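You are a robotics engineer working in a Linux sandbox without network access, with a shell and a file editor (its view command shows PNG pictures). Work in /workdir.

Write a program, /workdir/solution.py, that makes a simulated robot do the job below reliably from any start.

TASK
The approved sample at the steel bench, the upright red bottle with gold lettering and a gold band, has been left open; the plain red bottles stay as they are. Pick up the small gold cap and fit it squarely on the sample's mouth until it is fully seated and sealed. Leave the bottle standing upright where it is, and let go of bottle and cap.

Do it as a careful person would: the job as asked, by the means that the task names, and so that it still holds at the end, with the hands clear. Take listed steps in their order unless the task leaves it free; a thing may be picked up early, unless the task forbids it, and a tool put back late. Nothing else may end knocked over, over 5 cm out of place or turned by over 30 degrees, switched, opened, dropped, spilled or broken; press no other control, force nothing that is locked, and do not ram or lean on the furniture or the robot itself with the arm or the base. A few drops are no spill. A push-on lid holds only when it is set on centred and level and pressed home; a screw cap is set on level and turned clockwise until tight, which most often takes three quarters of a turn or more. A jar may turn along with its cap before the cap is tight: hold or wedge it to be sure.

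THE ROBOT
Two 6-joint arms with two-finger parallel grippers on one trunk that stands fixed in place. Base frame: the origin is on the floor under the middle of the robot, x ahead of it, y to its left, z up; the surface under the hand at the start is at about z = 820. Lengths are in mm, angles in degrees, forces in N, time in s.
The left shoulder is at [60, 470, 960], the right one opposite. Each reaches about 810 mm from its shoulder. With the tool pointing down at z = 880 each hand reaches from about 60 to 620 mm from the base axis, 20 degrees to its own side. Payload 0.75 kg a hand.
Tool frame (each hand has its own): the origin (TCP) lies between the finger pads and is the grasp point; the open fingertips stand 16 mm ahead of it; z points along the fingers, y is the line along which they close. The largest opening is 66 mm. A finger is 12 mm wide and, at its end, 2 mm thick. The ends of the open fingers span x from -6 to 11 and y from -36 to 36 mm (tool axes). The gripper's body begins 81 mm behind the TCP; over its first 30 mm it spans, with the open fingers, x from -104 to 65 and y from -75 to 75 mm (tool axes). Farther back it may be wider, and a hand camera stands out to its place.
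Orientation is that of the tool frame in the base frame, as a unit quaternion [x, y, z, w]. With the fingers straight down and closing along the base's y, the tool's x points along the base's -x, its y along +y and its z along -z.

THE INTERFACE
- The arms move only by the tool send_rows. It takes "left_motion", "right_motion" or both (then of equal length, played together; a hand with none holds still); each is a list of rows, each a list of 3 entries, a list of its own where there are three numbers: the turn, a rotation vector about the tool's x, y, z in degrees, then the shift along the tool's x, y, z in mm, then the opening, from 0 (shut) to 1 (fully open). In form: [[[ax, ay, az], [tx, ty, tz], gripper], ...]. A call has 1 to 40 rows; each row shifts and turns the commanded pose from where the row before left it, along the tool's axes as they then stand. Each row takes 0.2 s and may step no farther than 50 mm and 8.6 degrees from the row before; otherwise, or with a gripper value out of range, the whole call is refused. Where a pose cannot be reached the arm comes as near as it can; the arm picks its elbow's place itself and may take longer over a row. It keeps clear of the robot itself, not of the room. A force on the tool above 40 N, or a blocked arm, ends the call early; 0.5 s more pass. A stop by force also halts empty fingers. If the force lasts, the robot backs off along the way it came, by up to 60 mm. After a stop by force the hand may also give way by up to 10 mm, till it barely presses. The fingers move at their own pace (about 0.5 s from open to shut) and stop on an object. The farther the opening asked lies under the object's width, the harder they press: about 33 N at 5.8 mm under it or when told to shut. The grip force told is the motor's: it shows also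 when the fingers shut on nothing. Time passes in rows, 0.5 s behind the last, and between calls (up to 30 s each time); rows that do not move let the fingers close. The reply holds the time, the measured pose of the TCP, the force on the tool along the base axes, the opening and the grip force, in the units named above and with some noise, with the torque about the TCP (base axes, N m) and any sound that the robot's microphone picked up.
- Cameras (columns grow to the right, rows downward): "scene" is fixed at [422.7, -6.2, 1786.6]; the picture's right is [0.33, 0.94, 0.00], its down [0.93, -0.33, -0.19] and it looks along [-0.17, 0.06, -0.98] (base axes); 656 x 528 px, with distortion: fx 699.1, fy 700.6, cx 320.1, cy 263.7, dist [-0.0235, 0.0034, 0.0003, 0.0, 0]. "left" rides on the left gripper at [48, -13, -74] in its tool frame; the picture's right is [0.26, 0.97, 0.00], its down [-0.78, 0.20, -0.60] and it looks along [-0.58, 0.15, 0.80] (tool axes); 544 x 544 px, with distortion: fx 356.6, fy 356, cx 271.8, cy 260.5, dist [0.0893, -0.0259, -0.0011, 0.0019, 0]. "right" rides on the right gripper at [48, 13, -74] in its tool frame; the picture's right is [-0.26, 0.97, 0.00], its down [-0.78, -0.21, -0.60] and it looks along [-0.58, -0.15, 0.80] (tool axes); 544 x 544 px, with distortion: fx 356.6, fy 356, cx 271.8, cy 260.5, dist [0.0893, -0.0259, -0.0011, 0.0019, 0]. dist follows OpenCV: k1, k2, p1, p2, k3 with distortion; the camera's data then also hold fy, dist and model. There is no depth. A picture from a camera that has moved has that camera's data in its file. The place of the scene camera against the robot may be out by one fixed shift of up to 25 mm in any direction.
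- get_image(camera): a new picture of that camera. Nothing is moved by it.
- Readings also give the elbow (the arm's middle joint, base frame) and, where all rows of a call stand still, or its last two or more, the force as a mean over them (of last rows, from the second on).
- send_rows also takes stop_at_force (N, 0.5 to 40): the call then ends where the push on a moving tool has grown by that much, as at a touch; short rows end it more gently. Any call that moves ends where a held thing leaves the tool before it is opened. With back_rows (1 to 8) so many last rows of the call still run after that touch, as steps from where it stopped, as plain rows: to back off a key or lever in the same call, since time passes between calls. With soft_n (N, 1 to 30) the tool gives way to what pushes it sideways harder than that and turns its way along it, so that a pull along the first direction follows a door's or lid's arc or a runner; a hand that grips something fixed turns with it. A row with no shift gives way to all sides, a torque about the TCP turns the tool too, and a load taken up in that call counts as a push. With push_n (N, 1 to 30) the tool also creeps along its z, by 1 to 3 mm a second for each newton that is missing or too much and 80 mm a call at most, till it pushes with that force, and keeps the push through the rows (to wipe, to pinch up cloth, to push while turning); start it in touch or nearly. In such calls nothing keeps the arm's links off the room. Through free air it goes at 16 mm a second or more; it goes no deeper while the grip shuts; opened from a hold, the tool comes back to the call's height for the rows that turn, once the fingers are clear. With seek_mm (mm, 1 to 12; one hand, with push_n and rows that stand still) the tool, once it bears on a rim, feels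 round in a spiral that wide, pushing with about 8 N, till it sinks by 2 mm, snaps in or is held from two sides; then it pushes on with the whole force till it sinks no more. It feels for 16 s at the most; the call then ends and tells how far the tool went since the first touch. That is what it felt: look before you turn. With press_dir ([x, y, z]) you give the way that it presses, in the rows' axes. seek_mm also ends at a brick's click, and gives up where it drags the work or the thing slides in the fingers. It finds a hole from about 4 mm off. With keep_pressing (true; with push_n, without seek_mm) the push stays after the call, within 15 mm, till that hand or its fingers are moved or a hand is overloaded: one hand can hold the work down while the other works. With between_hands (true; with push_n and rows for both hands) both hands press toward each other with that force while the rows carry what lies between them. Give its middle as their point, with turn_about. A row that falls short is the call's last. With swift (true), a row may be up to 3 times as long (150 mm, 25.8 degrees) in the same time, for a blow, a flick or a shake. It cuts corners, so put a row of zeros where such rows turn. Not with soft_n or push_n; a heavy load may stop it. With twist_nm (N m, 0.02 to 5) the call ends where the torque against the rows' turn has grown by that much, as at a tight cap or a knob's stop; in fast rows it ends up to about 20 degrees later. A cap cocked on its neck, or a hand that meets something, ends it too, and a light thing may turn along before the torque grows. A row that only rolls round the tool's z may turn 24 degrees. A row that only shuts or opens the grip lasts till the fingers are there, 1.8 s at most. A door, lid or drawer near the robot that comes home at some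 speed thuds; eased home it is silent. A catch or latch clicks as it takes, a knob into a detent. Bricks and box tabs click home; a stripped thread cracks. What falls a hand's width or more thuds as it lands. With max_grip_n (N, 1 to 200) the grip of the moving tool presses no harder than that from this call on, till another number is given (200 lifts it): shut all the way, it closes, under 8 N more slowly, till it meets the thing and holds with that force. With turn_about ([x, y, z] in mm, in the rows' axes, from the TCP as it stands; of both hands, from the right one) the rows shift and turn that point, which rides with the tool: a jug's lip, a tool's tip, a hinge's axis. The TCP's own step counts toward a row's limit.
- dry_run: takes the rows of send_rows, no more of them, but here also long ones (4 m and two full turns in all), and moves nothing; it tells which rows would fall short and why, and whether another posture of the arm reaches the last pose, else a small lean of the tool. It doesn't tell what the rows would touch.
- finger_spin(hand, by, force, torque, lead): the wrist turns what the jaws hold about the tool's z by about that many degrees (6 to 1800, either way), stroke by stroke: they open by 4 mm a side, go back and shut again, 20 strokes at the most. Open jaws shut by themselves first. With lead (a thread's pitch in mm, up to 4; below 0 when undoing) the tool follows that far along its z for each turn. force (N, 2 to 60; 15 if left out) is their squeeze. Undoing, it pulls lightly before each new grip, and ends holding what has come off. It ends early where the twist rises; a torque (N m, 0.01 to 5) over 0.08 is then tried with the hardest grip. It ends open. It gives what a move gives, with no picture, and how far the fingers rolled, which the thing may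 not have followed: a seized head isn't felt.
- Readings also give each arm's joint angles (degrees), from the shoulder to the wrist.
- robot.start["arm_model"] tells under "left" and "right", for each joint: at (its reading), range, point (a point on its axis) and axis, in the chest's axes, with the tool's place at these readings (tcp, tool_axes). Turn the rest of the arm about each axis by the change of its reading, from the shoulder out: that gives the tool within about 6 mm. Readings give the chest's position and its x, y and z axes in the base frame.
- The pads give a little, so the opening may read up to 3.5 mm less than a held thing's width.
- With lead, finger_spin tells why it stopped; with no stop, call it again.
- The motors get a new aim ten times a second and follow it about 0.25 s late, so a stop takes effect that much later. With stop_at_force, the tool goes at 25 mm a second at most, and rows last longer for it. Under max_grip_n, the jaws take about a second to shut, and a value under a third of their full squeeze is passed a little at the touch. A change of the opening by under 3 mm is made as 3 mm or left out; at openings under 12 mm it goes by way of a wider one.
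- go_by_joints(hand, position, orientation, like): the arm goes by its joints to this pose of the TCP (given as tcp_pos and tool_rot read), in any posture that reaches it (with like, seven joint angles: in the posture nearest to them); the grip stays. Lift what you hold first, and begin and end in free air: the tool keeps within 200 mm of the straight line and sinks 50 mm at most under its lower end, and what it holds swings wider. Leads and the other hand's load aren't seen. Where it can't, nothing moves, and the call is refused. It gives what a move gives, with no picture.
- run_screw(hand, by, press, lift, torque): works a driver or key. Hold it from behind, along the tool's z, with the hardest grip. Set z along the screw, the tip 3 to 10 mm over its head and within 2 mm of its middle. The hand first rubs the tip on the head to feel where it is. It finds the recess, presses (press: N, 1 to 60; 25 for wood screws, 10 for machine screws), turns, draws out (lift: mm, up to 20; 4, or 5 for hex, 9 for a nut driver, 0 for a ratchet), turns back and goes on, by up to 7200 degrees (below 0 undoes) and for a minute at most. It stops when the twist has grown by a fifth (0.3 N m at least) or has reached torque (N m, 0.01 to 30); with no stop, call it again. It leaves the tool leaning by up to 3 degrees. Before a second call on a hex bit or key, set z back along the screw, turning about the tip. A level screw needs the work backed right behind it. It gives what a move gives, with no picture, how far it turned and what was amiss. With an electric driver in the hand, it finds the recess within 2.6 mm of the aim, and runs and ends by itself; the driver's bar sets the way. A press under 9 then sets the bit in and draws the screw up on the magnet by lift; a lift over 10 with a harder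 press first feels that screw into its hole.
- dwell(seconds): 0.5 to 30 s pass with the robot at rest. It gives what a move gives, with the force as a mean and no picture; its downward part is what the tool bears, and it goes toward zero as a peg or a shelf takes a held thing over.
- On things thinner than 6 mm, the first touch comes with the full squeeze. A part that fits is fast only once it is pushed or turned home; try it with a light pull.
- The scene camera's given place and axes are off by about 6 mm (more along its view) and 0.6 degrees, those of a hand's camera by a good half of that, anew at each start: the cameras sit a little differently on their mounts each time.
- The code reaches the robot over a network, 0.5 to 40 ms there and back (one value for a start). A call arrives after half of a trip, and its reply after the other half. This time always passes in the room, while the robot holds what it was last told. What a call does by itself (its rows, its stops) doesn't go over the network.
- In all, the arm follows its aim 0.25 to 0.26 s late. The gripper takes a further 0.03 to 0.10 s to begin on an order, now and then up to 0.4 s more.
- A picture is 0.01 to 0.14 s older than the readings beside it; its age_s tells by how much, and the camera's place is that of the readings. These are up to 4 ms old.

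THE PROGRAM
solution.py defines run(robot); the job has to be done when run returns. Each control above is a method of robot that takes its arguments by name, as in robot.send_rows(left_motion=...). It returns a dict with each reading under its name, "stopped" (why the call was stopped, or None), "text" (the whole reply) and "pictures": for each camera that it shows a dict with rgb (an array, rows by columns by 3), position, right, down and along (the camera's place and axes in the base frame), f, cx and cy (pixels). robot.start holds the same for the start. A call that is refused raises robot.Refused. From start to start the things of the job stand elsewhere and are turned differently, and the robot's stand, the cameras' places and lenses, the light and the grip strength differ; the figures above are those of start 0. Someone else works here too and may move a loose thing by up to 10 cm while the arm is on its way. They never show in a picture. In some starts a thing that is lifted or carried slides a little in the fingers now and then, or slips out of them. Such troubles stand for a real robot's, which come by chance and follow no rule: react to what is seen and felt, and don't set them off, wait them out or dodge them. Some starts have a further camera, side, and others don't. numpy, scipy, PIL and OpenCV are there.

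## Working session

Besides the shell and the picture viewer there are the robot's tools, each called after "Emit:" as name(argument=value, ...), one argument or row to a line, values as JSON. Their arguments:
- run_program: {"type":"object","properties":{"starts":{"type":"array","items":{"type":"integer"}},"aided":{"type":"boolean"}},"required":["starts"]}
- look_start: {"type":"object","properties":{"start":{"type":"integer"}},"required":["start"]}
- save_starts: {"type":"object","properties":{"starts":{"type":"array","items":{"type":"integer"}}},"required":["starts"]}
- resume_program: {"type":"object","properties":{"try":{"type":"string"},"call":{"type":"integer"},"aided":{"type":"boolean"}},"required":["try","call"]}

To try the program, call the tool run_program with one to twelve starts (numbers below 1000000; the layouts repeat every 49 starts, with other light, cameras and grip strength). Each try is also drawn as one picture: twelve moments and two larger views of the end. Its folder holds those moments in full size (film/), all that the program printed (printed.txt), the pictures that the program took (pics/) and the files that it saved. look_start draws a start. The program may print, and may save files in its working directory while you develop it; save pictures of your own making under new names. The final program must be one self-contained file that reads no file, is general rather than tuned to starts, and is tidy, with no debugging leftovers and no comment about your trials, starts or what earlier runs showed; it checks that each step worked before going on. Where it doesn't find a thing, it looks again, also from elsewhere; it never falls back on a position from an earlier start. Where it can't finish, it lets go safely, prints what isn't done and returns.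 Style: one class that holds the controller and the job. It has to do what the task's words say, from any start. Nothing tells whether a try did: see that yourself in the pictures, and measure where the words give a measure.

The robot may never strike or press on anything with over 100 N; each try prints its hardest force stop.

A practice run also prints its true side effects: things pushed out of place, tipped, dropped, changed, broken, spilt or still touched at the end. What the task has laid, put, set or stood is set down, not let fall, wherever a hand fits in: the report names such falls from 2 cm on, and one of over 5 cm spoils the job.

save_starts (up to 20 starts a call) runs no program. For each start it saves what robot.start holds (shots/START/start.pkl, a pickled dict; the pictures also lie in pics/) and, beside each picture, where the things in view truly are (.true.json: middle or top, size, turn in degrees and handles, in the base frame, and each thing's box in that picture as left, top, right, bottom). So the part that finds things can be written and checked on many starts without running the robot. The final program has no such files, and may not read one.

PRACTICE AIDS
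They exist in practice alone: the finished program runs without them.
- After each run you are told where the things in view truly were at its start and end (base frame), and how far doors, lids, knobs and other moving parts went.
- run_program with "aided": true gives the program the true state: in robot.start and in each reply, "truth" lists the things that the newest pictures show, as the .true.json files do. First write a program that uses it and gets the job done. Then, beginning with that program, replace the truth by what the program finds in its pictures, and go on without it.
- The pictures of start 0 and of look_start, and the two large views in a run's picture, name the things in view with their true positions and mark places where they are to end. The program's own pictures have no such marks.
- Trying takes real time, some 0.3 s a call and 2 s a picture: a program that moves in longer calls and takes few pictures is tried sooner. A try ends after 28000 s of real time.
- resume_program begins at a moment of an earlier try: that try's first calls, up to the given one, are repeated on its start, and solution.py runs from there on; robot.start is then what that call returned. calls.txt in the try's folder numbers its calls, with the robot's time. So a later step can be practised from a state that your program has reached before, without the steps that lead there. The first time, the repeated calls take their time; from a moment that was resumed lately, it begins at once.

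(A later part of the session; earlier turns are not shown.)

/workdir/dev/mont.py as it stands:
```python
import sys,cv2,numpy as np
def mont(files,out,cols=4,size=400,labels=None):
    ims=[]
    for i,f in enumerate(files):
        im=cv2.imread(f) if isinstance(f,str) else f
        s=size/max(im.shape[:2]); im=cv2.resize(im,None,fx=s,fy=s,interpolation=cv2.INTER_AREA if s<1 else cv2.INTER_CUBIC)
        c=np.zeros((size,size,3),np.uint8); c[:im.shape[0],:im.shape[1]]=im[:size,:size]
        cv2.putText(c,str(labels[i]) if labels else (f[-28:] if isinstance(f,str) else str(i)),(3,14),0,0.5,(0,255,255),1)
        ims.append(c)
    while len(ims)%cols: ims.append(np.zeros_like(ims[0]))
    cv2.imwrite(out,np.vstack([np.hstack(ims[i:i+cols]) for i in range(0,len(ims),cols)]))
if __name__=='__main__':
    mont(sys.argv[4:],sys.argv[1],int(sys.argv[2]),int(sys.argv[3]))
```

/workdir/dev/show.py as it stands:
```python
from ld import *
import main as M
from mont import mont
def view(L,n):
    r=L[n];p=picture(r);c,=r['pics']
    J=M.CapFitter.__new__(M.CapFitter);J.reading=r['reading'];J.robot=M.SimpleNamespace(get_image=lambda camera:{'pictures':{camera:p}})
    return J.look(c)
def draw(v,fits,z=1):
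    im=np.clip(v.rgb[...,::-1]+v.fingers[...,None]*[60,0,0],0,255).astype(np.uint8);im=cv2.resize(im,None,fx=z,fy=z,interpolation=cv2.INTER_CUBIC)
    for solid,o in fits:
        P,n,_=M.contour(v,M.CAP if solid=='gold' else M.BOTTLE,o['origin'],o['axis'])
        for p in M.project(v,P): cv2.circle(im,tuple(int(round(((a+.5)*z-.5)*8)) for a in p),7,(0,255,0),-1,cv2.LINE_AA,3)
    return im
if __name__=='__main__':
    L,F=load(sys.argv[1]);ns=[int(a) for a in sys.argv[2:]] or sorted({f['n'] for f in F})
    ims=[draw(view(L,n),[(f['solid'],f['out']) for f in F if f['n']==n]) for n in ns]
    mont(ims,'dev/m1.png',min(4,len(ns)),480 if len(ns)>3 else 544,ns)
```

```bash
cd /workdir && for s in 0 11 26; do echo == $s; python3 dev/ld.py runs/013_start$s | grep -E "bear_down|let_go|press_home|heard" | cut -c1-170; done; ls runs/013_start11
```

```text
== 0
52 l bear_down<press_home [399.5 -49.3 1037.0] F[-5 10 3] L5 w35 lag[-0.1 0.1 0.1 0.2 0.1 -0.2] T[0.0 0.0 -21.5] 1 0
53 l bear_down<press_home [399.4 -49.1 1036.6] F[8 -10 17] L15 w35 lag[0.0 0.9 0.3 0.3 1.1 -0.5] T[0.0 0.0 -21.5] 1 0
54 l bear_down<press_home [398.6 -48.6 1035.8] F[2 -3 16] L15 w35 lag[0.0 1.4 0.6 0.3 1.4 -0.4] T[-1.0 0.0 -22.5] 0 0 heard: snap
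55 l let_go<press_home [398.9 -48.8 1035.5] F[10 -13 4] L2 w35 lag[0.0 -1.4 -0.7 0.6 0.3 -0.4] T[0.0 0.0 -22.5] 0 0
56 l set_opening<let_go [398.1 -48.1 1034.5] F[4 -5 -1] L-2 w66 lag[0.0 -1.3 -0.7 0.1 -0.2 -0.3] T[0.0 0.0 -22.5] 0 0
57 l move<press_home [394.4 -40.9 1071.3] F[2 -4 -6] L-6 w66 lag[0.2 -2.3 -1.1 0.0 0.2 -0.1] T[0.0 0.0 -22.5] 0 0
== 11
32 l Jlet_go<set_down [368.2 36.1 845.1] F[4 -3 -2] L-1 w35 lag[-0.1 -1.5 -0.3 0.1 0.0 -0.1] T[-71.0 182.0 -225.5] 1 0
33 l set_opening<let_go [367.8 37.2 844.4] F[-4 5 -1] L-2 w66 lag[-0.1 -1.5 -0.2 0.2 -0.5 -0.2] T[-71.0 182.0 -226.5] 0 0
77 r bear_down<press_home [441.0 -146.8 1044.2] F[-3 -5 6] L8 w36 lag[-0.0 0.4 -0.1 0.1 0.3 0.0] T[1.0 1.0 -21.5] 0 1
78 r bear_down<press_home [441.4 -146.9 1044.1] F[3 -0 15] L15 w36 lag[-0.1 0.9 0.4 0.1 0.8 0.3] T[1.0 1.0 -21.5] 0 1
79 r bear_down<press_home [440.4 -147.2 1043.1] F[2 1 18] L19 w36 lag[-0.1 1.4 0.8 0.1 1.0 0.2] T[0.0 0.0 -22.5] 0 0 heard: snap
80 r let_go<press_home [440.4 -147.1 1043.0] F[-0 -1 0] L-0 w36 lag[-0.0 -0.9 -0.6 0.1 -0.0 0.0] T[0.0 0.0 -22.5] 0 0
81 r set_opening<let_go [440.4 -147.1 1043.0] F[-0 -0 1] L0 w66 lag[-0.0 -0.9 -0.6 0.1 -0.0 0.0] T[0.0 0.0 -22.5] 0 0
82 r move<press_home [439.5 -146.8 1073.5] F[-0 2 -9] L-8 w66 lag[0.1 -2.2 -1.2 -0.1 0.7 0.1] T[0.0 0.0 -22.5] 0 0
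== 26
46 l bear_down<press_home [343.1 -18.4 1048.9] F[-2 5 7] L8 w35 lag[-0.0 0.4 -0.1 -0.1 0.4 -0.0] T[0.0 0.0 -21.5] 0 0
47 l bear_down<press_home [343.1 -18.4 1048.8] F[4 -8 16] L15 w35 lag[0.0 0.9 0.4 -0.1 0.8 -0.2] T[0.0 0.0 -21.5] 0 0
48 l bear_down<press_home [342.3 -17.6 1047.5] F[1 -1 15] L16 w35 lag[0.1 1.4 0.8 0.1 0.8 -0.4] T[0.0 0.0 -22.5] 0 0 heard: snap
49 l let_go<press_home [342.7 -17.5 1047.6] F[5 -6 4] L2 w35 lag[-0.1 -1.0 -0.6 0.2 0.1 -0.1] T[0.0 0.0 -22.5] 0 0
50 l set_opening<let_go [342.2 -18.1 1047.7] F[0 -1 -0] L0 w66 lag[-0.1 -1.0 -0.5 0.1 0.1 0.2] T[0.0 0.0 -22.5] 0 0
51 l move<press_home [337.2 -14.2 1082.1] F[1 -1 -8] L-8 w66 lag[-0.1 -2.3 -1.1 0.1 0.3 0.0] T[0.0 0.0 -22.5] 0 0
calls.txt
film
film.png
log.pkl
pics
printed.txt
solution.py
```

View /workdir/runs/013_start11/film.png

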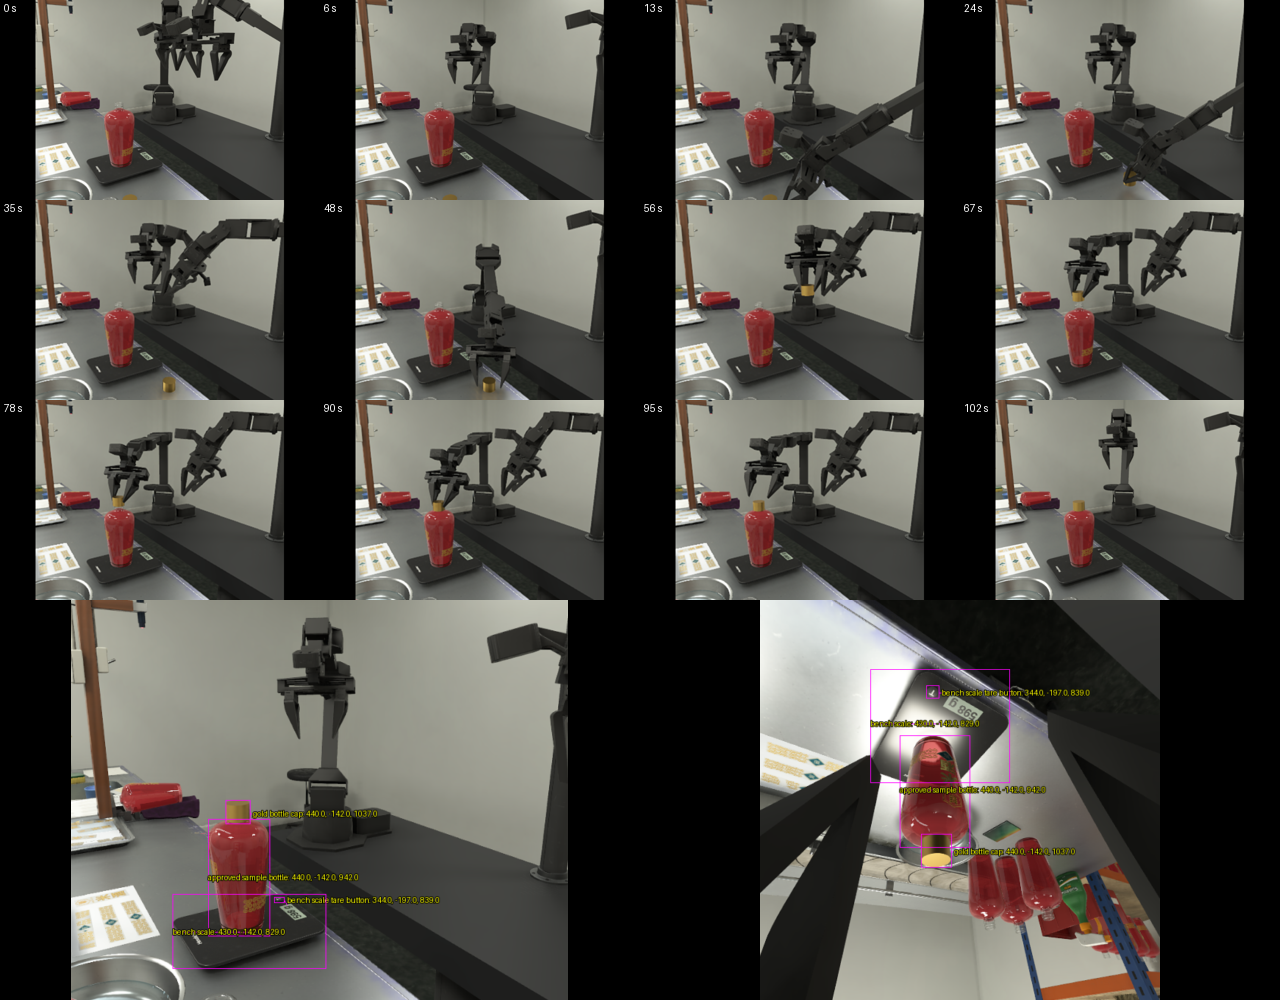

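Emit:
run_program(
  starts=[2,3,4,5,6,8,9,10,12,13,14,16],
  aided=true,
)

```text
start 2: the program ran to its end; ended at 17 s after 15 calls; force stops 0; side effects: sample bottle/cap is still touched; picture: runs/014_start2/film.png
truly, at the start (base frame, mm): approved sample bottle middle [390.0, -78.0, 942.0], turned -90.0 degrees; bench scale tare button middle [294.0, -133.0, 839.0], slid to -0.0 (shut 0.0, open 2.0); bench scale middle [380.0, -78.0, 829.0], turned -90.0 degrees; gold bottle cap middle [450.0, 122.0, 833.0], turned -90.0 degrees
truly, at the end (base frame, mm): approved sample bottle middle [390.0, -78.0, 942.0], turned -90.0 degrees; gold bottle cap middle [450.0, 121.0, 834.0], turned -91.0 degrees; green rubber squeegee middle [560.0, 232.0, 822.0], turned -102.0 degrees; steel water bowl middle [635.0, 72.0, 850.0], turned -90.0 degrees; bench scale middle [380.0, -78.0, 829.0], turned -90.0 degrees; bench scale tare button middle [294.0, -133.0, 839.0], slid to -0.0 (shut 0.0, open 2.0); plain red bottle middle [575.0, 342.0, 924.0], turned -10.0 degrees; plain red bottle middle [690.0, 252.0, 924.0], turned -90.0 degrees; plain red bottle middle [690.0, 357.0, 924.0], turned -50.0 degrees; gold band decal middle [533.0, -305.0, 820.0], its own corners [[517.0, -231.0, 820.0], [523.0, -381.0, 820.0], [549.0, -380.0, 820.0], [543.0, -230.0, 820.0]], 100% lying open; conveyor main switch middle [711.0, -207.0, 890.0], turned to 90.0 degrees (shut 0.0, open 90.0); gold band decal middle [576.0, -305.0, 820.0], its own corners [[563.0, -230.0, 820.0], [563.0, -380.0, 820.0], [589.0, -380.0, 820.0], [589.0, -230.0, 820.0]], 100% lying open; film with spare decals middle [578.0, -335.0, 820.0], its own corners [[510.0,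 -215.0, 820.0], [510.0, -455.0, 820.0], [645.0, -455.0, 820.0], [645.0, -215.0, 820.0]], 100% lying open; speed dial middle [711.0, -253.0, 890.0], turned to 90.0 degrees (shut 0.0, open 180.0)
truly, parts that move: bench scale tare button slides from 0 (shut) to 2 (open) mm: -0 at the start, -0 to -0 on the way, -0 at the end; conveyor main switch turns from 0 (shut) to 90 (open) degrees: 90 at the start, 90 to 90 on the way, 90 at the end; speed dial turns from 0 (shut) to 180 (open) degrees: 90 at the start, 90 to 90 on the way, 90 at the end
Not done: the fingers missed the cap
END t 17.4 calls 16 snapped False dips [] TRUE rel [  60.   199.  -225.5] tilt 0 0 maxtilt 0 stops 0

start 3: the program ran to its end; ended at 70 s after 60 calls; force stops 0; side effects: none; picture: runs/014_start3/film.png
truly, at the start (base frame, mm): approved sample bottle middle [338.0, -100.0, 942.0], turned -90.0 degrees; bench scale tare button middle [242.0, -155.0, 839.0], slid to -0.0 (shut 0.0, open 2.0); bench scale middle [328.0, -100.0, 829.0], turned -90.0 degrees; gold bottle cap middle [398.0, 100.0, 833.0], turned -90.0 degrees; plain red bottle middle [523.0, 320.0, 924.0], turned -10.0 degrees; green rubber squeegee middle [508.0, 210.0, 822.0], turned -102.0 degrees; gold band decal middle [533.0, -205.0, 820.0], its own corners [[517.0, -130.0, 820.0], [523.0, -280.0, 820.0], [549.0, -280.0, 820.0], [543.0, -130.0, 820.0]], 100% lying open; steel water bowl middle [583.0, 50.0, 850.0], turned -90.0 degrees
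truly, at the end (base frame, mm): approved sample bottle middle [338.0, -100.0, 942.0], turned -89.0 degrees; gold bottle cap middle [338.0, -100.0, 1037.0], turned -106.0 degrees; bench scale tare button middle [242.0, -155.0, 839.0], slid to -0.0 (shut 0.0, open 2.0); bench scale middle [328.0, -100.0, 829.0], turned -90.0 degrees; plain red bottle middle [523.0, 320.0, 924.0], turned -10.0 degrees; green rubber squeegee middle [508.0, 210.0, 822.0], turned -102.0 degrees; gold band decal middle [533.0, -205.0, 820.0], its own corners [[517.0, -130.0, 820.0], [523.0, -280.0, 820.0], [549.0, -280.0, 820.0], [543.0, -130.0, 820.0]], 100% lying open
truly, parts that move: bench scale tare button slides from 0 (shut) to 2 (open) mm: -0 at the start, -0 to -0 on the way, -0 at the end; conveyor main switch turns from 0 (shut) to 90 (open) degrees: 90 at the start, 90 to 90 on the way, 90 at the end; speed dial turns from 0 (shut) to 180 (open) degrees: 90 at the start, 90 to 90 on the way, 90 at the end; green start key slides from 0 (shut) to 6 (open) mm: -0 at the start, -0 to -0 on the way, -0 at the end; red stop key slides from 0 (shut) to 6 (open) mm: -0 at the start, -0 to -0 on the way, -0 at the end; emergency stop slides from 0 (shut) to 9 (open) mm: 0 at the start, 0 to 0 on the way, 0 at the end
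The cap is seated on the sample.
END t 70.0 calls 61 snapped True dips [True] TRUE rel [  0.    0.  -22.5] tilt 0 0 maxtilt 0 stops 0

start 4: the program ran to its end; ended at 66 s after 56 calls; force stops 0; side effects: none; picture: runs/014_start4/film.png
truly, at the start (base frame, mm): approved sample bottle middle [340.0, -98.0, 942.0], turned -90.0 degrees; bench scale tare button middle [244.0, -153.0, 839.0], slid to -0.0 (shut 0.0, open 2.0); bench scale middle [330.0, -98.0, 829.0], turned -90.0 degrees; gold bottle cap middle [400.0, 102.0, 833.0], turned -90.0 degrees; plain red bottle middle [525.0, 322.0, 924.0], turned -10.0 degrees; gold band decal middle [483.0, -255.0, 820.0], its own corners [[467.0, -181.0, 820.0], [473.0, -331.0, 820.0], [499.0, -330.0, 820.0], [493.0, -180.0, 820.0]], 100% lying open; green rubber squeegee middle [510.0, 212.0, 822.0], turned -102.0 degrees; gold band decal middle [526.0, -255.0, 820.0], its own corners [[513.0, -180.0, 820.0], [513.0, -330.0, 820.0], [539.0, -330.0, 820.0], [539.0, -180.0, 820.0]], 100% lying open; film with spare decals middle [528.0, -285.0, 820.0], its own corners [[460.0, -165.0, 820.0], [460.0, -405.0, 820.0], [595.0, -405.0, 820.0], [595.0, -165.0, 820.0]], 100% lying open
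truly, at the end (base frame, mm): approved sample bottle middle [340.0, -98.0, 942.0], turned -91.0 degrees; gold bottle cap middle [340.0, -98.0, 1037.0], turned -113.0 degrees; bench scale tare button middle [244.0, -153.0, 839.0], slid to -0.0 (shut 0.0, open 2.0); bench scale middle [330.0, -98.0, 829.0], turned -90.0 degrees; plain red bottle middle [525.0, 322.0, 924.0], turned -10.0 degrees; gold band decal middle [483.0, -255.0, 820.0], its own corners [[467.0, -181.0, 820.0], [473.0, -331.0, 820.0], [499.0, -330.0, 820.0], [493.0, -180.0, 820.0]], 100% lying open; gold band decal middle [526.0, -255.0, 820.0], its own corners [[513.0, -180.0, 820.0], [513.0, -330.0, 820.0], [539.0, -330.0, 820.0], [539.0, -180.0, 820.0]], 100% lying open; film with spare decals middle [528.0, -285.0, 820.0], its own corners [[460.0, -165.0, 820.0], [460.0, -405.0, 820.0], [595.0, -405.0, 820.0], [595.0, -165.0, 820.0]], 100% lying open; green rubber squeegee middle [510.0, 212.0, 822.0], turned -102.0 degrees; gold name decal middle [526.0, -372.0, 820.0], its own corners [[476.0, -357.0, 820.0], [478.0, -393.0, 820.0], [576.0, -388.0, 820.0], [574.0, -352.0, 820.0]], 100% lying open
truly, parts that move: bench scale tare button slides from 0 (shut) to 2 (open) mm: -0 at the start, -0 to -0 on the way, -0 at the end; conveyor main switch turns from 0 (shut) to 90 (open) degrees: 90 at the start, 90 to 90 on the way, 90 at the end; speed dial turns from 0 (shut) to 180 (open) degrees: 90 at the start, 90 to 90 on the way, 90 at the end; green start key slides from 0 (shut) to 6 (open) mm: -0 at the start, -0 to -0 on the way, -0 at the end; red stop key slides from 0 (shut) to 6 (open) mm: -0 at the start, -0 to -0 on the way, -0 at the end; emergency stop slides from 0 (shut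) to 9 (open) mm: 0 at the start, 0 to 0 on the way, 0 at the end
The cap is seated on the sample.
END t 65.8 calls 57 snapped True dips [True] TRUE rel [  0.    0.  -22.5] tilt 0 0 maxtilt 0 stops 0

start 5: the program ran to its end; ended at 102 s after 92 calls; force stops 2, the hardest at 40 N; side effects: none; picture: runs/014_start5/film.png
truly, at the start (base frame, mm): approved sample bottle middle [347.0, -150.0, 942.0], turned -90.0 degrees; bench scale tare button middle [251.0, -205.0, 839.0], slid to -0.0 (shut 0.0, open 2.0); bench scale middle [337.0, -150.0, 829.0], turned -90.0 degrees; plain red bottle middle [532.0, 270.0, 924.0], turned -10.0 degrees; water spray trigger middle [640.0, 635.0, 1000.0], turned to -0.0 degrees (shut 0.0, open 20.0); gold band decal middle [533.0, -255.0, 820.0], its own corners [[517.0, -180.0, 820.0], [523.0, -330.0, 820.0], [549.0, -330.0, 820.0], [543.0, -180.0, 820.0]], 100% lying open; gold bottle cap middle [407.0, 50.0, 833.0], turned -90.0 degrees; gold band decal middle [576.0, -255.0, 820.0], its own corners [[563.0, -180.0, 820.0], [563.0, -330.0, 820.0], [589.0, -330.0, 820.0], [589.0, -180.0, 820.0]], 100% lying open
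truly, at the end (base frame, mm): approved sample bottle middle [344.0, -146.0, 942.0], turned -89.0 degrees; gold bottle cap middle [344.0, -146.0, 1037.0], turned -105.0 degrees; bench scale tare button middle [251.0, -205.0, 839.0], slid to -0.0 (shut 0.0, open 2.0); bench scale middle [337.0, -150.0, 829.0], turned -90.0 degrees; plain red bottle middle [532.0, 270.0, 924.0], turned -10.0 degrees; gold band decal middle [533.0, -255.0, 820.0], its own corners [[517.0, -180.0, 820.0], [523.0, -330.0, 820.0], [549.0, -330.0, 820.0], [543.0, -180.0, 820.0]], 100% lying open; green rubber squeegee middle [517.0, 160.0, 822.0], turned -102.0 degrees
truly, parts that move: bench scale tare button slides from 0 (shut) to 2 (open) mm: -0 at the start, -0 to -0 on the way, -0 at the end; water spray trigger turns from 0 (shut) to 20 (open) degrees: -0 at the start, -0 to -0 on the way, -0 at the end; conveyor main switch turns from 0 (shut) to 90 (open) degrees: 90 at the start, 90 to 90 on the way, 90 at the end; speed dial turns from 0 (shut) to 180 (open) degrees: 90 at the start, 90 to 90 on the way, 90 at the end; green start key slides from 0 (shut) to 6 (open) mm: -0 at the start, -0 to -0 on the way, -0 at the end
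The cap is seated on the sample.
END t 101.9 calls 93 snapped True dips [True] TRUE rel [  0.    0.  -22.5] tilt 0 0 maxtilt 1 stops 2

start 6: the program ran to its end; ended at 81 s after 70 calls; force stops 0; side effects: none; picture: runs/014_start6/film.png
truly, at the start (base frame, mm): approved sample bottle middle [340.0, 4.0, 942.0], turned -90.0 degrees; gold bottle cap middle [400.0, 204.0, 833.0], turned -90.0 degrees; bench scale middle [330.0, 4.0, 829.0], turned -90.0 degrees; plain red bottle middle [525.0, 424.0, 924.0], turned -10.0 degrees; bench scale tare button middle [244.0, -51.0, 839.0], slid to -0.0 (shut 0.0, open 2.0); gold name decal middle [526.0, -372.0, 820.0], its own corners [[476.0, -357.0, 820.0], [478.0, -393.0, 820.0], [576.0, -387.0, 820.0], [574.0, -351.0, 820.0]], 100% lying open; green rubber squeegee middle [510.0, 314.0, 822.0], turned -102.0 degrees; square gold decal middle [441.0, -724.0, 829.0], its own corners [[431.0, -704.0, 833.0], [421.0, -734.0, 827.0], [452.0, -743.0, 826.0], [461.0, -713.0, 831.0]], 100% lying open; gold band decal middle [483.0, -255.0, 820.0], its own corners [[467.0, -180.0, 820.0], [473.0, -330.0, 820.0], [499.0, -330.0, 820.0], [493.0, -180.0, 820.0]], 100% lying open; steel water bowl middle [585.0, 154.0, 850.0], turned -90.0 degrees; film with spare decals middle [528.0, -285.0, 820.0], its own corners [[461.0, -165.0, 820.0], [460.0, -405.0, 820.0], [595.0, -405.0, 820.0], [596.0, -165.0, 820.0]], 100% lying open
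truly, at the end (base frame, mm): approved sample bottle middle [340.0, 4.0, 942.0], turned -90.0 degrees; gold bottle cap middle [340.0, 4.0, 1037.0], turned -112.0 degrees; bench scale tare button middle [244.0, -51.0, 839.0], slid to -0.0 (shut 0.0, open 2.0); gold band decal middle [483.0, -255.0, 820.0], its own corners [[467.0, -180.0, 820.0], [473.0, -330.0, 820.0], [499.0, -330.0, 820.0], [493.0, -180.0, 820.0]], 100% lying open; plain red bottle middle [525.0, 424.0, 924.0], turned -10.0 degrees; bench scale middle [330.0, 4.0, 829.0], turned -90.0 degrees; green rubber squeegee middle [510.0, 314.0, 822.0], turned -102.0 degrees; gold band decal middle [526.0, -255.0, 820.0], its own corners [[513.0, -180.0, 820.0], [513.0, -330.0, 820.0], [539.0, -330.0, 820.0], [539.0, -180.0, 820.0]], 100% lying open; film with spare decals middle [528.0, -285.0, 820.0], its own corners [[461.0, -165.0, 820.0], [460.0, -405.0, 820.0], [595.0, -405.0, 820.0], [596.0, -165.0, 820.0]], 100% lying open
truly, parts that move: bench scale tare button slides from 0 (shut) to 2 (open) mm: -0 at the start, -0 to -0 on the way, -0 at the end; conveyor main switch turns from 0 (shut) to 90 (open) degrees: 90 at the start, 90 to 90 on the way, 90 at the end; speed dial turns from 0 (shut) to 180 (open) degrees: 90 at the start, 90 to 90 on the way, 90 at the end
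The cap is seated on the sample.
END t 81.0 calls 71 snapped True dips [True] TRUE rel [  0.    0.  -22.5] tilt 0 0 maxtilt 1 stops 0

start 8: the program ran to its end; ended at 63 s after 56 calls; force stops 0; side effects: none; picture: runs/014_start8/film.png
truly, at the start (base frame, mm): approved sample bottle middle [340.0, -68.0, 942.0], turned -90.0 degrees; bench scale tare button middle [244.0, -123.0, 839.0], slid to -0.0 (shut 0.0, open 2.0); bench scale middle [330.0, -68.0, 829.0], turned -90.0 degrees; gold bottle cap middle [400.0, 132.0, 833.0], turned -90.0 degrees; gold band decal middle [483.0, -205.0, 820.0], its own corners [[467.0, -131.0, 820.0], [473.0, -281.0, 820.0], [499.0, -280.0, 820.0], [493.0, -130.0, 820.0]], 100% lying open; green rubber squeegee middle [510.0, 242.0, 822.0], turned -102.0 degrees; plain red bottle middle [525.0, 352.0, 924.0], turned -10.0 degrees; steel water bowl middle [585.0, 82.0, 850.0], turned -90.0 degrees; gold band decal middle [526.0, -205.0, 820.0], its own corners [[513.0, -130.0, 820.0], [513.0, -280.0, 820.0], [539.0, -280.0, 820.0], [539.0, -130.0, 820.0]], 100% lying open; film with spare decals middle [528.0, -235.0, 820.0], its own corners [[460.0, -115.0, 820.0], [460.0, -355.0, 820.0], [595.0, -355.0, 820.0], [595.0, -115.0, 820.0]], 100% lying open
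truly, at the end (base frame, mm): approved sample bottle middle [340.0, -68.0, 942.0], turned -90.0 degrees; gold bottle cap middle [340.0, -68.0, 1037.0], turned -109.0 degrees; bench scale tare button middle [244.0, -123.0, 839.0], slid to -0.0 (shut 0.0, open 2.0); bench scale middle [330.0, -68.0, 829.0], turned -90.0 degrees; plain red bottle middle [525.0, 352.0, 924.0], turned -10.0 degrees; gold band decal middle [483.0, -205.0, 820.0], its own corners [[467.0, -131.0, 820.0], [473.0, -281.0, 820.0], [499.0, -280.0, 820.0], [493.0, -130.0, 820.0]], 100% lying open; green rubber squeegee middle [510.0, 242.0, 822.0], turned -102.0 degrees; film with spare decals middle [528.0, -235.0, 820.0], its own corners [[460.0, -115.0, 820.0], [460.0, -355.0, 820.0], [595.0, -355.0, 820.0], [595.0, -115.0, 820.0]], 100% lying open; gold band decal middle [526.0, -205.0, 820.0], its own corners [[513.0, -130.0, 820.0], [513.0, -280.0, 820.0], [539.0, -280.0, 820.0], [539.0, -130.0, 820.0]], 100% lying open; gold name decal middle [526.0, -322.0, 820.0], its own corners [[476.0, -307.0, 820.0], [478.0, -343.0, 820.0], [576.0, -338.0, 820.0], [574.0, -302.0, 820.0]], 100% lying open
truly, parts that move: bench scale tare button slides from 0 (shut) to 2 (open) mm: -0 at the start, -0 to -0 on the way, -0 at the end; conveyor main switch turns from 0 (shut) to 90 (open) degrees: 90 at the start, 90 to 90 on the way, 90 at the end; speed dial turns from 0 (shut) to 180 (open) degrees: 90 at the start, 90 to 90 on the way, 90 at the end; green start key slides from 0 (shut) to 6 (open) mm: -0 at the start, -0 to -0 on the way, -0 at the end; red stop key slides from 0 (shut) to 6 (open) mm: -0 at the start, -0 to -0 on the way, -0 at the end; emergency stop slides from 0 (shut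) to 9 (open) mm: 0 at the start, 0 to 0 on the way, 0 at the end
The cap is seated on the sample.
END t 62.6 calls 57 snapped True dips [True] TRUE rel [  0.    0.  -22.5] tilt 0 0 maxtilt 1 stops 0

start 9: the program ran to its end; ended at 50 s after 46 calls; force stops 0; side effects: sample bottle/cap is still touched; picture: runs/014_start9/film.png
truly, at the start (base frame, mm): approved sample bottle middle [440.0, -74.0, 942.0], turned -90.0 degrees; bench scale tare button middle [344.0, -129.0, 839.0], slid to -0.0 (shut 0.0, open 2.0); bench scale middle [430.0, -74.0, 829.0], turned -90.0 degrees; gold bottle cap middle [500.0, 126.0, 833.0], turned -90.0 degrees
truly, at the end (base frame, mm): approved sample bottle middle [440.0, -74.0, 942.0], turned -90.0 degrees; gold bottle cap middle [374.0, 123.0, 834.0], turned -101.0 degrees; bench scale middle [430.0, -74.0, 829.0], turned -90.0 degrees; bench scale tare button middle [344.0, -129.0, 839.0], slid to -0.0 (shut 0.0, open 2.0); green rubber squeegee middle [610.0, 236.0, 822.0], turned -102.0 degrees; steel water bowl middle [685.0, 76.0, 850.0], turned -90.0 degrees; plain red bottle middle [625.0, 346.0, 924.0], turned -10.0 degrees; plain red bottle middle [740.0, 256.0, 924.0], turned -90.0 degrees; plain red bottle middle [740.0, 361.0, 924.0], turned -50.0 degrees
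truly, parts that move: bench scale tare button slides from 0 (shut) to 2 (open) mm: -0 at the start, -0 to -0 on the way, -0 at the end; conveyor main switch turns from 0 (shut) to 90 (open) degrees: 90 at the start, 90 to 90 on the way, 90 at the end
Not done: the cap is not seen in the fingers
END t 50.0 calls 47 snapped False dips [] TRUE rel [ -66.   197.  -225.5] tilt 1 0 maxtilt 0 stops 0

start 10: the program ran to its end; ended at 97 s after 81 calls; force stops 0; side effects: none; picture: runs/014_start10/film.png
truly, at the start (base frame, mm): approved sample bottle middle [390.0, -33.0, 942.0], turned -90.0 degrees; bench scale tare button middle [294.0, -88.0, 839.0], slid to -0.0 (shut 0.0, open 2.0); bench scale middle [380.0, -33.0, 829.0], turned -90.0 degrees; gold bottle cap middle [450.0, 167.0, 833.0], turned -90.0 degrees; gold band decal middle [533.0, -205.0, 820.0], its own corners [[517.0, -130.0, 820.0], [523.0, -280.0, 820.0], [549.0, -280.0, 820.0], [543.0, -130.0, 820.0]], 100% lying open
truly, at the end (base frame, mm): approved sample bottle middle [390.0, -33.0, 942.0], turned -90.0 degrees; gold bottle cap middle [390.0, -33.0, 1037.0], turned -113.0 degrees; bench scale tare button middle [294.0, -88.0, 839.0], slid to -0.0 (shut 0.0, open 2.0); bench scale middle [380.0, -33.0, 829.0], turned -90.0 degrees; plain red bottle middle [575.0, 387.0, 924.0], turned -10.0 degrees; gold band decal middle [533.0, -205.0, 820.0], its own corners [[517.0, -130.0, 820.0], [523.0, -280.0, 820.0], [549.0, -280.0, 820.0], [543.0, -130.0, 820.0]], 100% lying open
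truly, parts that move: bench scale tare button slides from 0 (shut) to 2 (open) mm: -0 at the start, -0 to -0 on the way, -0 at the end; conveyor main switch turns from 0 (shut) to 90 (open) degrees: 90 at the start, 90 to 90 on the way, 90 at the end; speed dial turns from 0 (shut) to 180 (open) degrees: 90 at the start, 90 to 90 on the way, 90 at the end; green start key slides from 0 (shut) to 6 (open) mm: -0 at the start, -0 to -0 on the way, -0 at the end; red stop key slides from 0 (shut) to 6 (open) mm: -0 at the start, -0 to -0 on the way, -0 at the end
The cap is seated on the sample.
END t 96.9 calls 82 snapped True dips [True] TRUE rel [  0.    0.  -22.5] tilt 0 0 maxtilt 0 stops 0

start 12: the program ran to its end; ended at 62 s after 57 calls; force stops 0; side effects: none; picture: runs/014_start12/film.png
truly, at the start (base frame, mm): approved sample bottle middle [390.0, 34.0, 942.0], turned -90.0 degrees; gold bottle cap middle [450.0, 234.0, 833.0], turned -90.0 degrees; bench scale middle [380.0, 34.0, 829.0], turned -90.0 degrees; bench scale tare button middle [294.0, -21.0, 839.0], slid to -0.0 (shut 0.0, open 2.0); plain red bottle middle [575.0, 454.0, 924.0], turned -10.0 degrees; green rubber squeegee middle [560.0, 344.0, 822.0], turned -102.0 degrees
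truly, at the end (base frame, mm): approved sample bottle middle [390.0, 34.0, 942.0], turned -90.0 degrees; gold bottle cap middle [390.0, 34.0, 1037.0], turned -108.0 degrees; bench scale tare button middle [294.0, -21.0, 839.0], slid to -0.0 (shut 0.0, open 2.0); bench scale middle [380.0, 34.0, 829.0], turned -90.0 degrees; gold band decal middle [533.0, -205.0, 820.0], its own corners [[517.0, -130.0, 820.0], [523.0, -280.0, 820.0], [549.0, -280.0, 820.0], [543.0, -130.0, 820.0]], 100% lying open
truly, parts that move: bench scale tare button slides from 0 (shut) to 2 (open) mm: -0 at the start, -0 to -0 on the way, -0 at the end; conveyor main switch turns from 0 (shut) to 90 (open) degrees: 90 at the start, 90 to 90 on the way, 90 at the end
The cap is seated on the sample.
END t 62.3 calls 58 snapped True dips [True] TRUE rel [  0.    0.  -22.5] tilt 0 0 maxtilt 1 stops 0

start 13: the program ran to its end; ended at 15 s after 14 calls; force stops 0; side effects: sample bottle/cap is still touched; picture: runs/014_start13/film.png
truly, at the start (base frame, mm): approved sample bottle middle [340.0, -58.0, 942.0], turned -90.0 degrees; bench scale tare button middle [244.0, -113.0, 839.0], slid to -0.0 (shut 0.0, open 2.0); bench scale middle [330.0, -58.0, 829.0], turned -90.0 degrees; gold bottle cap middle [400.0, 142.0, 833.0], turned -90.0 degrees; gold band decal middle [483.0, -255.0, 820.0], its own corners [[467.0, -181.0, 820.0], [473.0, -331.0, 820.0], [499.0, -330.0, 820.0], [493.0, -180.0, 820.0]], 100% lying open; plain red bottle middle [525.0, 362.0, 924.0], turned -10.0 degrees; green rubber squeegee middle [510.0, 252.0, 822.0], turned -102.0 degrees; gold band decal middle [526.0, -255.0, 820.0], its own corners [[513.0, -180.0,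 820.0], [513.0, -330.0, 820.0], [539.0, -330.0, 820.0], [539.0, -180.0, 820.0]], 100% lying open
truly, at the end (base frame, mm): approved sample bottle middle [340.0, -58.0, 942.0], turned -90.0 degrees; gold bottle cap middle [400.0, 143.0, 834.0], turned -90.0 degrees; green rubber squeegee middle [510.0, 252.0, 822.0], turned -102.0 degrees; steel water bowl middle [585.0, 92.0, 850.0], turned -90.0 degrees; bench scale middle [330.0, -58.0, 829.0], turned -90.0 degrees; bench scale tare button middle [244.0, -113.0, 839.0], slid to -0.0 (shut 0.0, open 2.0); plain red bottle middle [525.0, 362.0, 924.0], turned -10.0 degrees; plain red bottle middle [640.0, 272.0, 924.0], turned -90.0 degrees; plain red bottle middle [640.0, 377.0, 924.0], turned -50.0 degrees; conveyor main switch middle [661.0, -157.0, 890.0], turned to 90.0 degrees (shut 0.0, open 90.0); gold band decal middle [483.0, -255.0, 820.0], its own corners [[467.0, -181.0, 820.0], [473.0, -331.0, 820.0], [499.0, -330.0, 820.0], [493.0, -180.0, 820.0]], 100% lying open; gold band decal middle [526.0, -255.0, 820.0], its own corners [[513.0, -180.0, 820.0], [513.0, -330.0, 820.0], [539.0, -330.0, 820.0], [539.0, -180.0, 820.0]], 100% lying open; flaked band decal middle [569.0, -255.0, 820.0], its own corners [[559.0, -180.0, 820.0], [553.0, -330.0, 820.0], [579.0, -331.0, 820.0], [585.0, -181.0, 820.0]], 100% lying open; speed dial middle [661.0, -203.0, 890.0], turned to 90.0 degrees (shut 0.0, open 180.0); film with spare decals middle [528.0, -285.0, 820.0], its own corners [[460.0, -165.0, 820.0], [460.0, -405.0, 820.0], [595.0, -405.0, 820.0], [595.0, -165.0, 820.0]], 100% lying open
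truly, parts that move: bench scale tare button slides from 0 (shut) to 2 (open) mm: -0 at the start, -0 to -0 on the way, -0 at the end; conveyor main switch turns from 0 (shut) to 90 (open) degrees: 90 at the start, 90 to 90 on the way, 90 at the end; speed dial turns from 0 (shut) to 180 (open) degrees: 90 at the start, 90 to 90 on the way, 90 at the end
Not done: the fingers missed the cap
END t 15.0 calls 15 snapped False dips [] TRUE rel [  60.   201.  -225.5] tilt 0 0 maxtilt 0 stops 0

start 14: the program ran to its end; ended at 62 s after 52 calls; force stops 0; side effects: none; picture: runs/014_start14/film.png
truly, at the start (base frame, mm): approved sample bottle middle [340.0, -50.0, 942.0], turned -90.0 degrees; bench scale tare button middle [244.0, -105.0, 839.0], slid to -0.0 (shut 0.0, open 2.0); bench scale middle [330.0, -50.0, 829.0], turned -90.0 degrees; gold bottle cap middle [400.0, 150.0, 833.0], turned -90.0 degrees; gold band decal middle [483.0, -255.0, 820.0], its own corners [[467.0, -180.0, 820.0], [473.0, -330.0, 820.0], [499.0, -330.0, 820.0], [493.0, -180.0, 820.0]], 100% lying open; green rubber squeegee middle [510.0, 260.0, 822.0], turned -102.0 degrees; plain red bottle middle [525.0, 370.0, 924.0], turned -10.0 degrees; steel water bowl middle [585.0, 100.0, 850.0], turned -90.0 degrees; gold band decal middle [526.0, -255.0, 820.0], its own corners [[513.0, -180.0, 820.0], [513.0, -330.0, 820.0], [539.0, -330.0, 820.0], [539.0, -180.0, 820.0]], 100% lying open
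truly, at the end (base frame, mm): approved sample bottle middle [340.0, -50.0, 942.0], turned -90.0 degrees; gold bottle cap middle [340.0, -50.0, 1037.0], turned -110.0 degrees; bench scale tare button middle [244.0, -105.0, 839.0], slid to -0.0 (shut 0.0, open 2.0); bench scale middle [330.0, -50.0, 829.0], turned -90.0 degrees; plain red bottle middle [525.0, 370.0, 924.0], turned -10.0 degrees; gold band decal middle [483.0, -255.0, 820.0], its own corners [[467.0, -180.0, 820.0], [473.0, -330.0, 820.0], [499.0, -330.0, 820.0], [493.0, -180.0, 820.0]], 100% lying open; green rubber squeegee middle [510.0, 260.0, 822.0], turned -102.0 degrees; gold band decal middle [526.0, -255.0, 820.0], its own corners [[513.0, -180.0, 820.0], [513.0, -330.0, 820.0], [539.0, -330.0, 820.0], [539.0, -180.0, 820.0]], 100% lying open; film with spare decals middle [528.0, -285.0, 820.0], its own corners [[461.0, -165.0, 820.0], [460.0, -405.0, 820.0], [595.0, -405.0, 820.0], [596.0, -165.0, 820.0]], 100% lying open
truly, parts that move: bench scale tare button slides from 0 (shut) to 2 (open) mm: -0 at the start, -0 to -0 on the way, -0 at the end; conveyor main switch turns from 0 (shut) to 90 (open) degrees: 90 at the start, 90 to 90 on the way, 90 at the end; speed dial turns from 0 (shut) to 180 (open) degrees: 90 at the start, 90 to 90 on the way, 90 at the end; green start key slides from 0 (shut) to 6 (open) mm: -0 at the start, -0 to -0 on the way, -0 at the end; red stop key slides from 0 (shut) to 6 (open) mm: -0 at the start, -0 to -0 on the way, -0 at the end
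The cap is seated on the sample.
END t 61.6 calls 53 snapped True dips [True] TRUE rel [  0.    0.  -22.5] tilt 0 0 maxtilt 0 stops 0

start 16: the program ran to its end; ended at 97 s after 114 calls; force stops 0; side effects: none; picture: runs/014_start16/film.png
truly, at the start (base frame, mm): approved sample bottle middle [350.0, -100.0, 942.0], turned -90.0 degrees; bench scale tare button middle [254.0, -155.0, 839.0], slid to -0.0 (shut 0.0, open 2.0); gold bottle cap middle [410.0, 100.0, 833.0], turned -90.0 degrees; bench scale middle [340.0, -100.0, 829.0], turned -90.0 degrees; gold band decal middle [533.0, -205.0, 820.0], its own corners [[517.0, -131.0, 820.0], [523.0, -281.0, 820.0], [549.0, -280.0, 820.0], [543.0, -130.0, 820.0]], 100% lying open; plain red bottle middle [535.0, 320.0, 924.0], turned -10.0 degrees; green rubber squeegee middle [520.0, 210.0, 822.0], turned -102.0 degrees; steel water bowl middle [595.0, 50.0, 850.0], turned -90.0 degrees
truly, at the end (base frame, mm): approved sample bottle middle [350.0, -100.0, 942.0], turned -90.0 degrees; gold bottle cap middle [350.0, -100.0, 1037.0], turned -113.0 degrees; bench scale tare button middle [254.0, -155.0, 839.0], slid to -0.0 (shut 0.0, open 2.0); bench scale middle [340.0, -100.0, 829.0], turned -90.0 degrees; plain red bottle middle [535.0, 320.0, 924.0], turned -10.0 degrees; green rubber squeegee middle [520.0, 210.0, 822.0], turned -102.0 degrees; gold band decal middle [533.0, -205.0, 820.0], its own corners [[517.0, -131.0, 820.0], [523.0, -281.0, 820.0], [549.0, -280.0, 820.0], [543.0, -130.0, 820.0]], 100% lying open
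truly, parts that move: bench scale tare button slides from 0 (shut) to 2 (open) mm: -0 at the start, -0 to -0 on the way, -0 at the end; conveyor main switch turns from 0 (shut) to 90 (open) degrees: 90 at the start, 90 to 90 on the way, 90 at the end; speed dial turns from 0 (shut) to 180 (open) degrees: 90 at the start, 90 to 90 on the way, 90 at the end; green start key slides from 0 (shut) to 6 (open) mm: -0 at the start, -0 to -0 on the way, -0 at the end; red stop key slides from 0 (shut) to 6 (open) mm: -0 at the start, -0 to -0 on the way, -0 at the end; emergency stop slides from 0 (shut) to 9 (open) mm: 0 at the start, 0 to 0 on the way, 0 at the end
The cap is seated on the sample.
END t 97.4 calls 115 snapped True dips [False, False, False, True] TRUE rel [  0.    0.  -22.5] tilt 0 0 maxtilt 1 stops 0
```

```bash
cd /workdir && for s in 2 13; do echo == $s; python3 dev/ld.py runs/014_start$s 7| cut -c1-170; done; echo == 9;  python3 dev/ld.py runs/014_start9 36| cut -c1-170; echo == 5; python3 dev/ld.py runs/014_start5 72| cut -c1-250; python3 dev/show.py runs/014_start9 41 43 46
```

```text
== 2
7 l move<travel [344.2 208.7 1107.8] F[-11 9 -9] L-4 w66 lag[-0.1 -0.0 -1.1 -0.1 -0.0 0.0] T[60.0 200.0 -226.5] 0 0
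8 l move<travel [342.9 210.9 901.4] F[3 -3 8] L7 w66 lag[-0.3 0.2 -0.2 -0.0 -0.3 0.1] T[60.0 200.0 -226.5] 0 0
   9 l gold [449.4 102.9 820.2] ax[-3.5 -1.5] 0.87
10 l Jmove<pick [409.8 139.1 877.5] F[3 -4 7] L7 w66 lag[-0.1 -0.0 0.4 -0.1 -1.0 0.0] T[60.0 200.0 -226.5] 0 0
   11 l gold [442.6 98.6 825.1] ax[-3.1 -1.5] 0.85
12 l move<pick [431.7 108.6 860.2] F[-8 12 4] L2 w66 lag[0.0 0.1 -0.8 0.2 -0.4 -0.2] T[60.0 200.0 -226.5] 0 0
   13 l gold [446.4 102.4 825.3] ax[-3.6 -2.0] 0.77
14 l move<pick [446.6 100.2 848.8] F[-11 9 6] L2 w66 lag[0.1 -0.1 -0.7 -0.1 -0.5 0.1] T[60.0 200.0 -226.5] 0 0
15 l set_opening<pick [447.4 100.0 849.2] F[-10 10 6] L3 w32 lag[0.0 -0.2 -0.5 0.1 -0.5 0.1] T[60.0 199.0 -225.5] 0 0
== 13
7 l move<travel [268.0 239.5 901.5] F[0 0 7] L6 w66 lag[0.5 0.0 0.1 0.4 -0.2 -0.5] T[60.0 200.0 -226.5] 0 0
   8 l gold [403.8 129.9 814.6] ax[-2.8 -1.4] 0.88
9 l Jmove<pick [367.0 170.1 873.4] F[-8 7 5] L3 w66 lag[0.2 0.1 -0.6 -0.1 -0.7 -0.3] T[60.0 200.0 -226.5] 0 0
   10 l gold [399.2 124.2 815.8] ax[-1.8 -1.1] 0.84
11 l move<pick [389.1 135.1 849.8] F[-7 9 6] L3 w66 lag[-0.1 -0.1 -0.6 0.4 -0.5 -0.1] T[60.0 200.0 -226.5] 0 0
   12 l gold [400.1 125.0 816.1] ax[-1.7 -1.2] 0.83
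13 l move<pick [398.9 123.1 839.3] F[-9 7 5] L3 w66 lag[0.3 -0.1 -0.7 0.3 0.1 -0.1] T[60.0 200.0 -226.5] 0 0
14 l set_opening<pick [399.1 123.4 839.2] F[-8 5 6] L3 w32 lag[0.2 -0.2 -0.7 -0.2 0.1 0.1] T[60.0 201.0 -225.5] 0 0
== 9
36 l move<travel [230.7 265.8 1144.0] F[8 -8 8] L1 w66 lag[0.0 -1.0 0.0 0.0 -0.1 -0.1] T[-65.0 196.0 -226.5] 0 0
37 r move<travel [243.4 -52.1 1109.7] F[-4 -12 -6] L-2 w66 lag[-0.1 0.1 -1.3 0.0 0.5 -0.0] T[-65.0 196.0 -226.5] 0 0
38 r move<travel [273.1 6.5 900.5] F[-2 -3 5] L3 w66 lag[0.1 -0.0 -0.8 0.0 0.4 -0.1] T[-65.0 196.0 -226.5] 0 0
   39 r gold [373.2 116.2 824.2] ax[1.8 -1.8] 0.82
40 r move<pick [341.0 73.2 882.3] F[-5 -13 5] L3 w66 lag[0.0 -0.2 -1.0 -0.1 -0.1 0.1] T[-65.0 196.0 -226.5] 0 0
   41 r gold [372.2 116.7 821.9] ax[2.2 -2.0] 0.78
42 r move<pick [361.5 106.6 856.5] F[-8 -16 4] L1 w66 lag[-0.0 -0.3 -0.7 -0.1 -0.0 -0.4] T[-65.0 196.0 -226.5] 0 0
   43 r gold [372.2 116.5 822.1] ax[2.2 -2.1] 0.78
44 r move<pick [372.1 117.4 844.4] F[-8 -19 4] L1 w66 lag[-0.1 -0.5 -0.4 -0.1 -0.2 -0.2] T[-65.0 196.0 -226.5] 0 0
45 r set_opening<pick [372.7 117.1 844.7] F[-3 -10 6] L4 w36 lag[-0.1 -0.5 -0.4 0.0 -0.4 -0.1] T[-66.0 197.0 -225.5] 1 0
   46 r gold [371.6 116.5 810.7] ax[1.8 2.2] 0.19
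== 5
72 r lower<dip [346.5 -156.0 1072.1] F[1 -1 5] L4 w35 lag[0.9 4.2 -6.2 -9.0 2.2 3.8] T[0.0 1.0 1.5] 1 0 stops so far: 2, the hardest at 40 N
73 r lower<dip [346.1 -156.6 1068.6] F[1 2 8] L6 w35 lag[0.9 4.1 -6.1 -9.1 2.2 3.8] T[0.0 1.0 -1.5] 1 0 stops so far: 2, the hardest at 40 N
74 r lower<dip [345.7 -156.7 1065.7] F[2 3 8] L5 w35 lag[0.8 4.1 -6.2 -9.1 2.3 3.8] T[0.0 0.0 -4.5] 1 0 stops so far: 2, the hardest at 40 N
75 r lower<dip [345.3 -157.0 1062.4] F[2 3 8] L6 w35 lag[0.6 4.1 -6.2 -9.1 2.3 4.0] T[-1.0 0.0 -7.5] 1 0 stops so far: 2, the hardest at 40 N
76 r lower<dip [345.1 -157.0 1060.4] F[2 2 8] L7 w35 lag[0.5 4.2 -6.2 -9.2 2.3 4.0] T[-1.0 0.0 -9.5] 1 0 stops so far: 2, the hardest at 40 N
77 r lower<dip [345.5 -156.8 1058.2] F[2 0 8] L7 w35 lag[0.4 4.2 -6.1 -9.2 2.3 4.1] T[-1.0 0.0 -11.5] 1 0 stops so far: 2, the hardest at 40 N
78 r lower<dip [345.8 -156.4 1055.7] F[2 1 6] L5 w35 lag[0.4 4.1 -5.9 -9.3 2.2 4.1] T[-1.0 1.0 -14.5] 1 0 stops so far: 2, the hardest at 40 N
79 r lower<dip [345.1 -157.1 1051.6] F[2 0 9] L7 w35 lag[0.4 4.2 -6.3 -9.3 2.5 3.8] T[-1.0 0.0 -18.5] 1 0 stops so far: 2, the hardest at 40 N
80 r lower<dip [345.6 -157.0 1049.0] F[2 1 9] L8 w35 lag[0.3 4.2 -6.2 -9.2 2.5 4.0] T[-1.0 0.0 -21.5] 1 0 stops so far: 2, the hardest at 40 N
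81 r lower<dip [346.3 -156.5 1048.6] F[4 3 11] L9 w35 lag[0.3 4.3 -6.0 -9.2 2.6 3.9] T[0.0 1.0 -21.5] 0 0 stops so far: 2, the hardest at 40 N
82 r lower<dip [346.9 -155.7 1048.7] F[7 5 16] L13 w35 lag[0.1 4.2 -5.5 -9.4 2.7 4.3] T[1.0 0.0 -21.5] 1 0 stops so far: 2, the hardest at 40 N
83 r lower<dip [346.4 -156.5 1048.4] F[7 6 17] L14 w35 lag[0.2 4.4 -5.3 -9.2 2.8 4.0] T[0.0 1.0 -21.5] 1 0 stops so far: 2, the hardest at 40 N
84 r bear_down<press_home [345.6 -154.9 1048.7] F[-5 -7 10] L10 w35 lag[0.6 5.0 -5.9 -8.8 2.8 3.9] T[-1.0 1.0 -21.5] 1 1 stops so far: 2, the hardest at 40 N
85 r bear_down<press_home [345.8 -154.5 1048.5] F[3 0 16] L17 w35 lag[0.5 5.3 -5.4 -8.8 3.5 3.7] T[-1.0 2.0 -21.5] 1 1 stops so far: 2, the hardest at 40 N
86 r bear_down<press_home [345.4 -154.7 1047.3] F[4 1 23] L24 w35 lag[0.4 5.7 -5.1 -9.0 4.2 3.6] T[0.0 1.0 -22.5] 1 1 heard: snap stops so far: 2, the hardest at 40 N
87 r let_go<press_home [342.7 -152.0 1047.6] F[0 -0 2] L2 w35 lag[0.3 3.6 -6.4 -9.0 2.3 4.0] T[-1.0 0.0 -22.5] 1 1 stops so far: 2, the hardest at 40 N
88 r set_opening<let_go [343.1 -151.5 1048.1] F[2 0 2] L1 w66 lag[0.3 3.5 -6.4 -8.9 2.6 4.1] T[0.0 0.0 -22.5] 0 0 stops so far: 2, the hardest at 40 N
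89 r move<press_home [340.2 -162.1 1088.9] F[-0 1 -10] L-9 w66 lag[0.4 2.9 -7.1 -8.7 2.4 4.9] T[0.0 0.0 -22.5] 0 0 stops so far: 2, the hardest at 40 N
90 l move<travel [230.6 266.5 1149.1] F[7 -10 8] L1 w66 lag[-0.0 0.5 -0.3 0.4 0.3 -0.1] T[0.0 0.0 -22.5] 0 0 stops so far: 2, the hardest at 40 N
91 r move<rise [340.9 -166.0 1110.9] F[0 1 -11] L-11 w66 lag[0.9 3.2 -7.4 -8.6 2.2 4.6] T[0.0 0.0 -22.5] 0 0 stops so far: 2, the hardest at 40 N
92 r move<travel [230.3 -263.0 1145.4] F[2 0 -10] L-9 w66 lag[1.1 3.7 -6.8 -9.6 2.1 3.8] T[0.0 0.0 -22.5] 0 0 stops so far: 2, the hardest at 40 N
```

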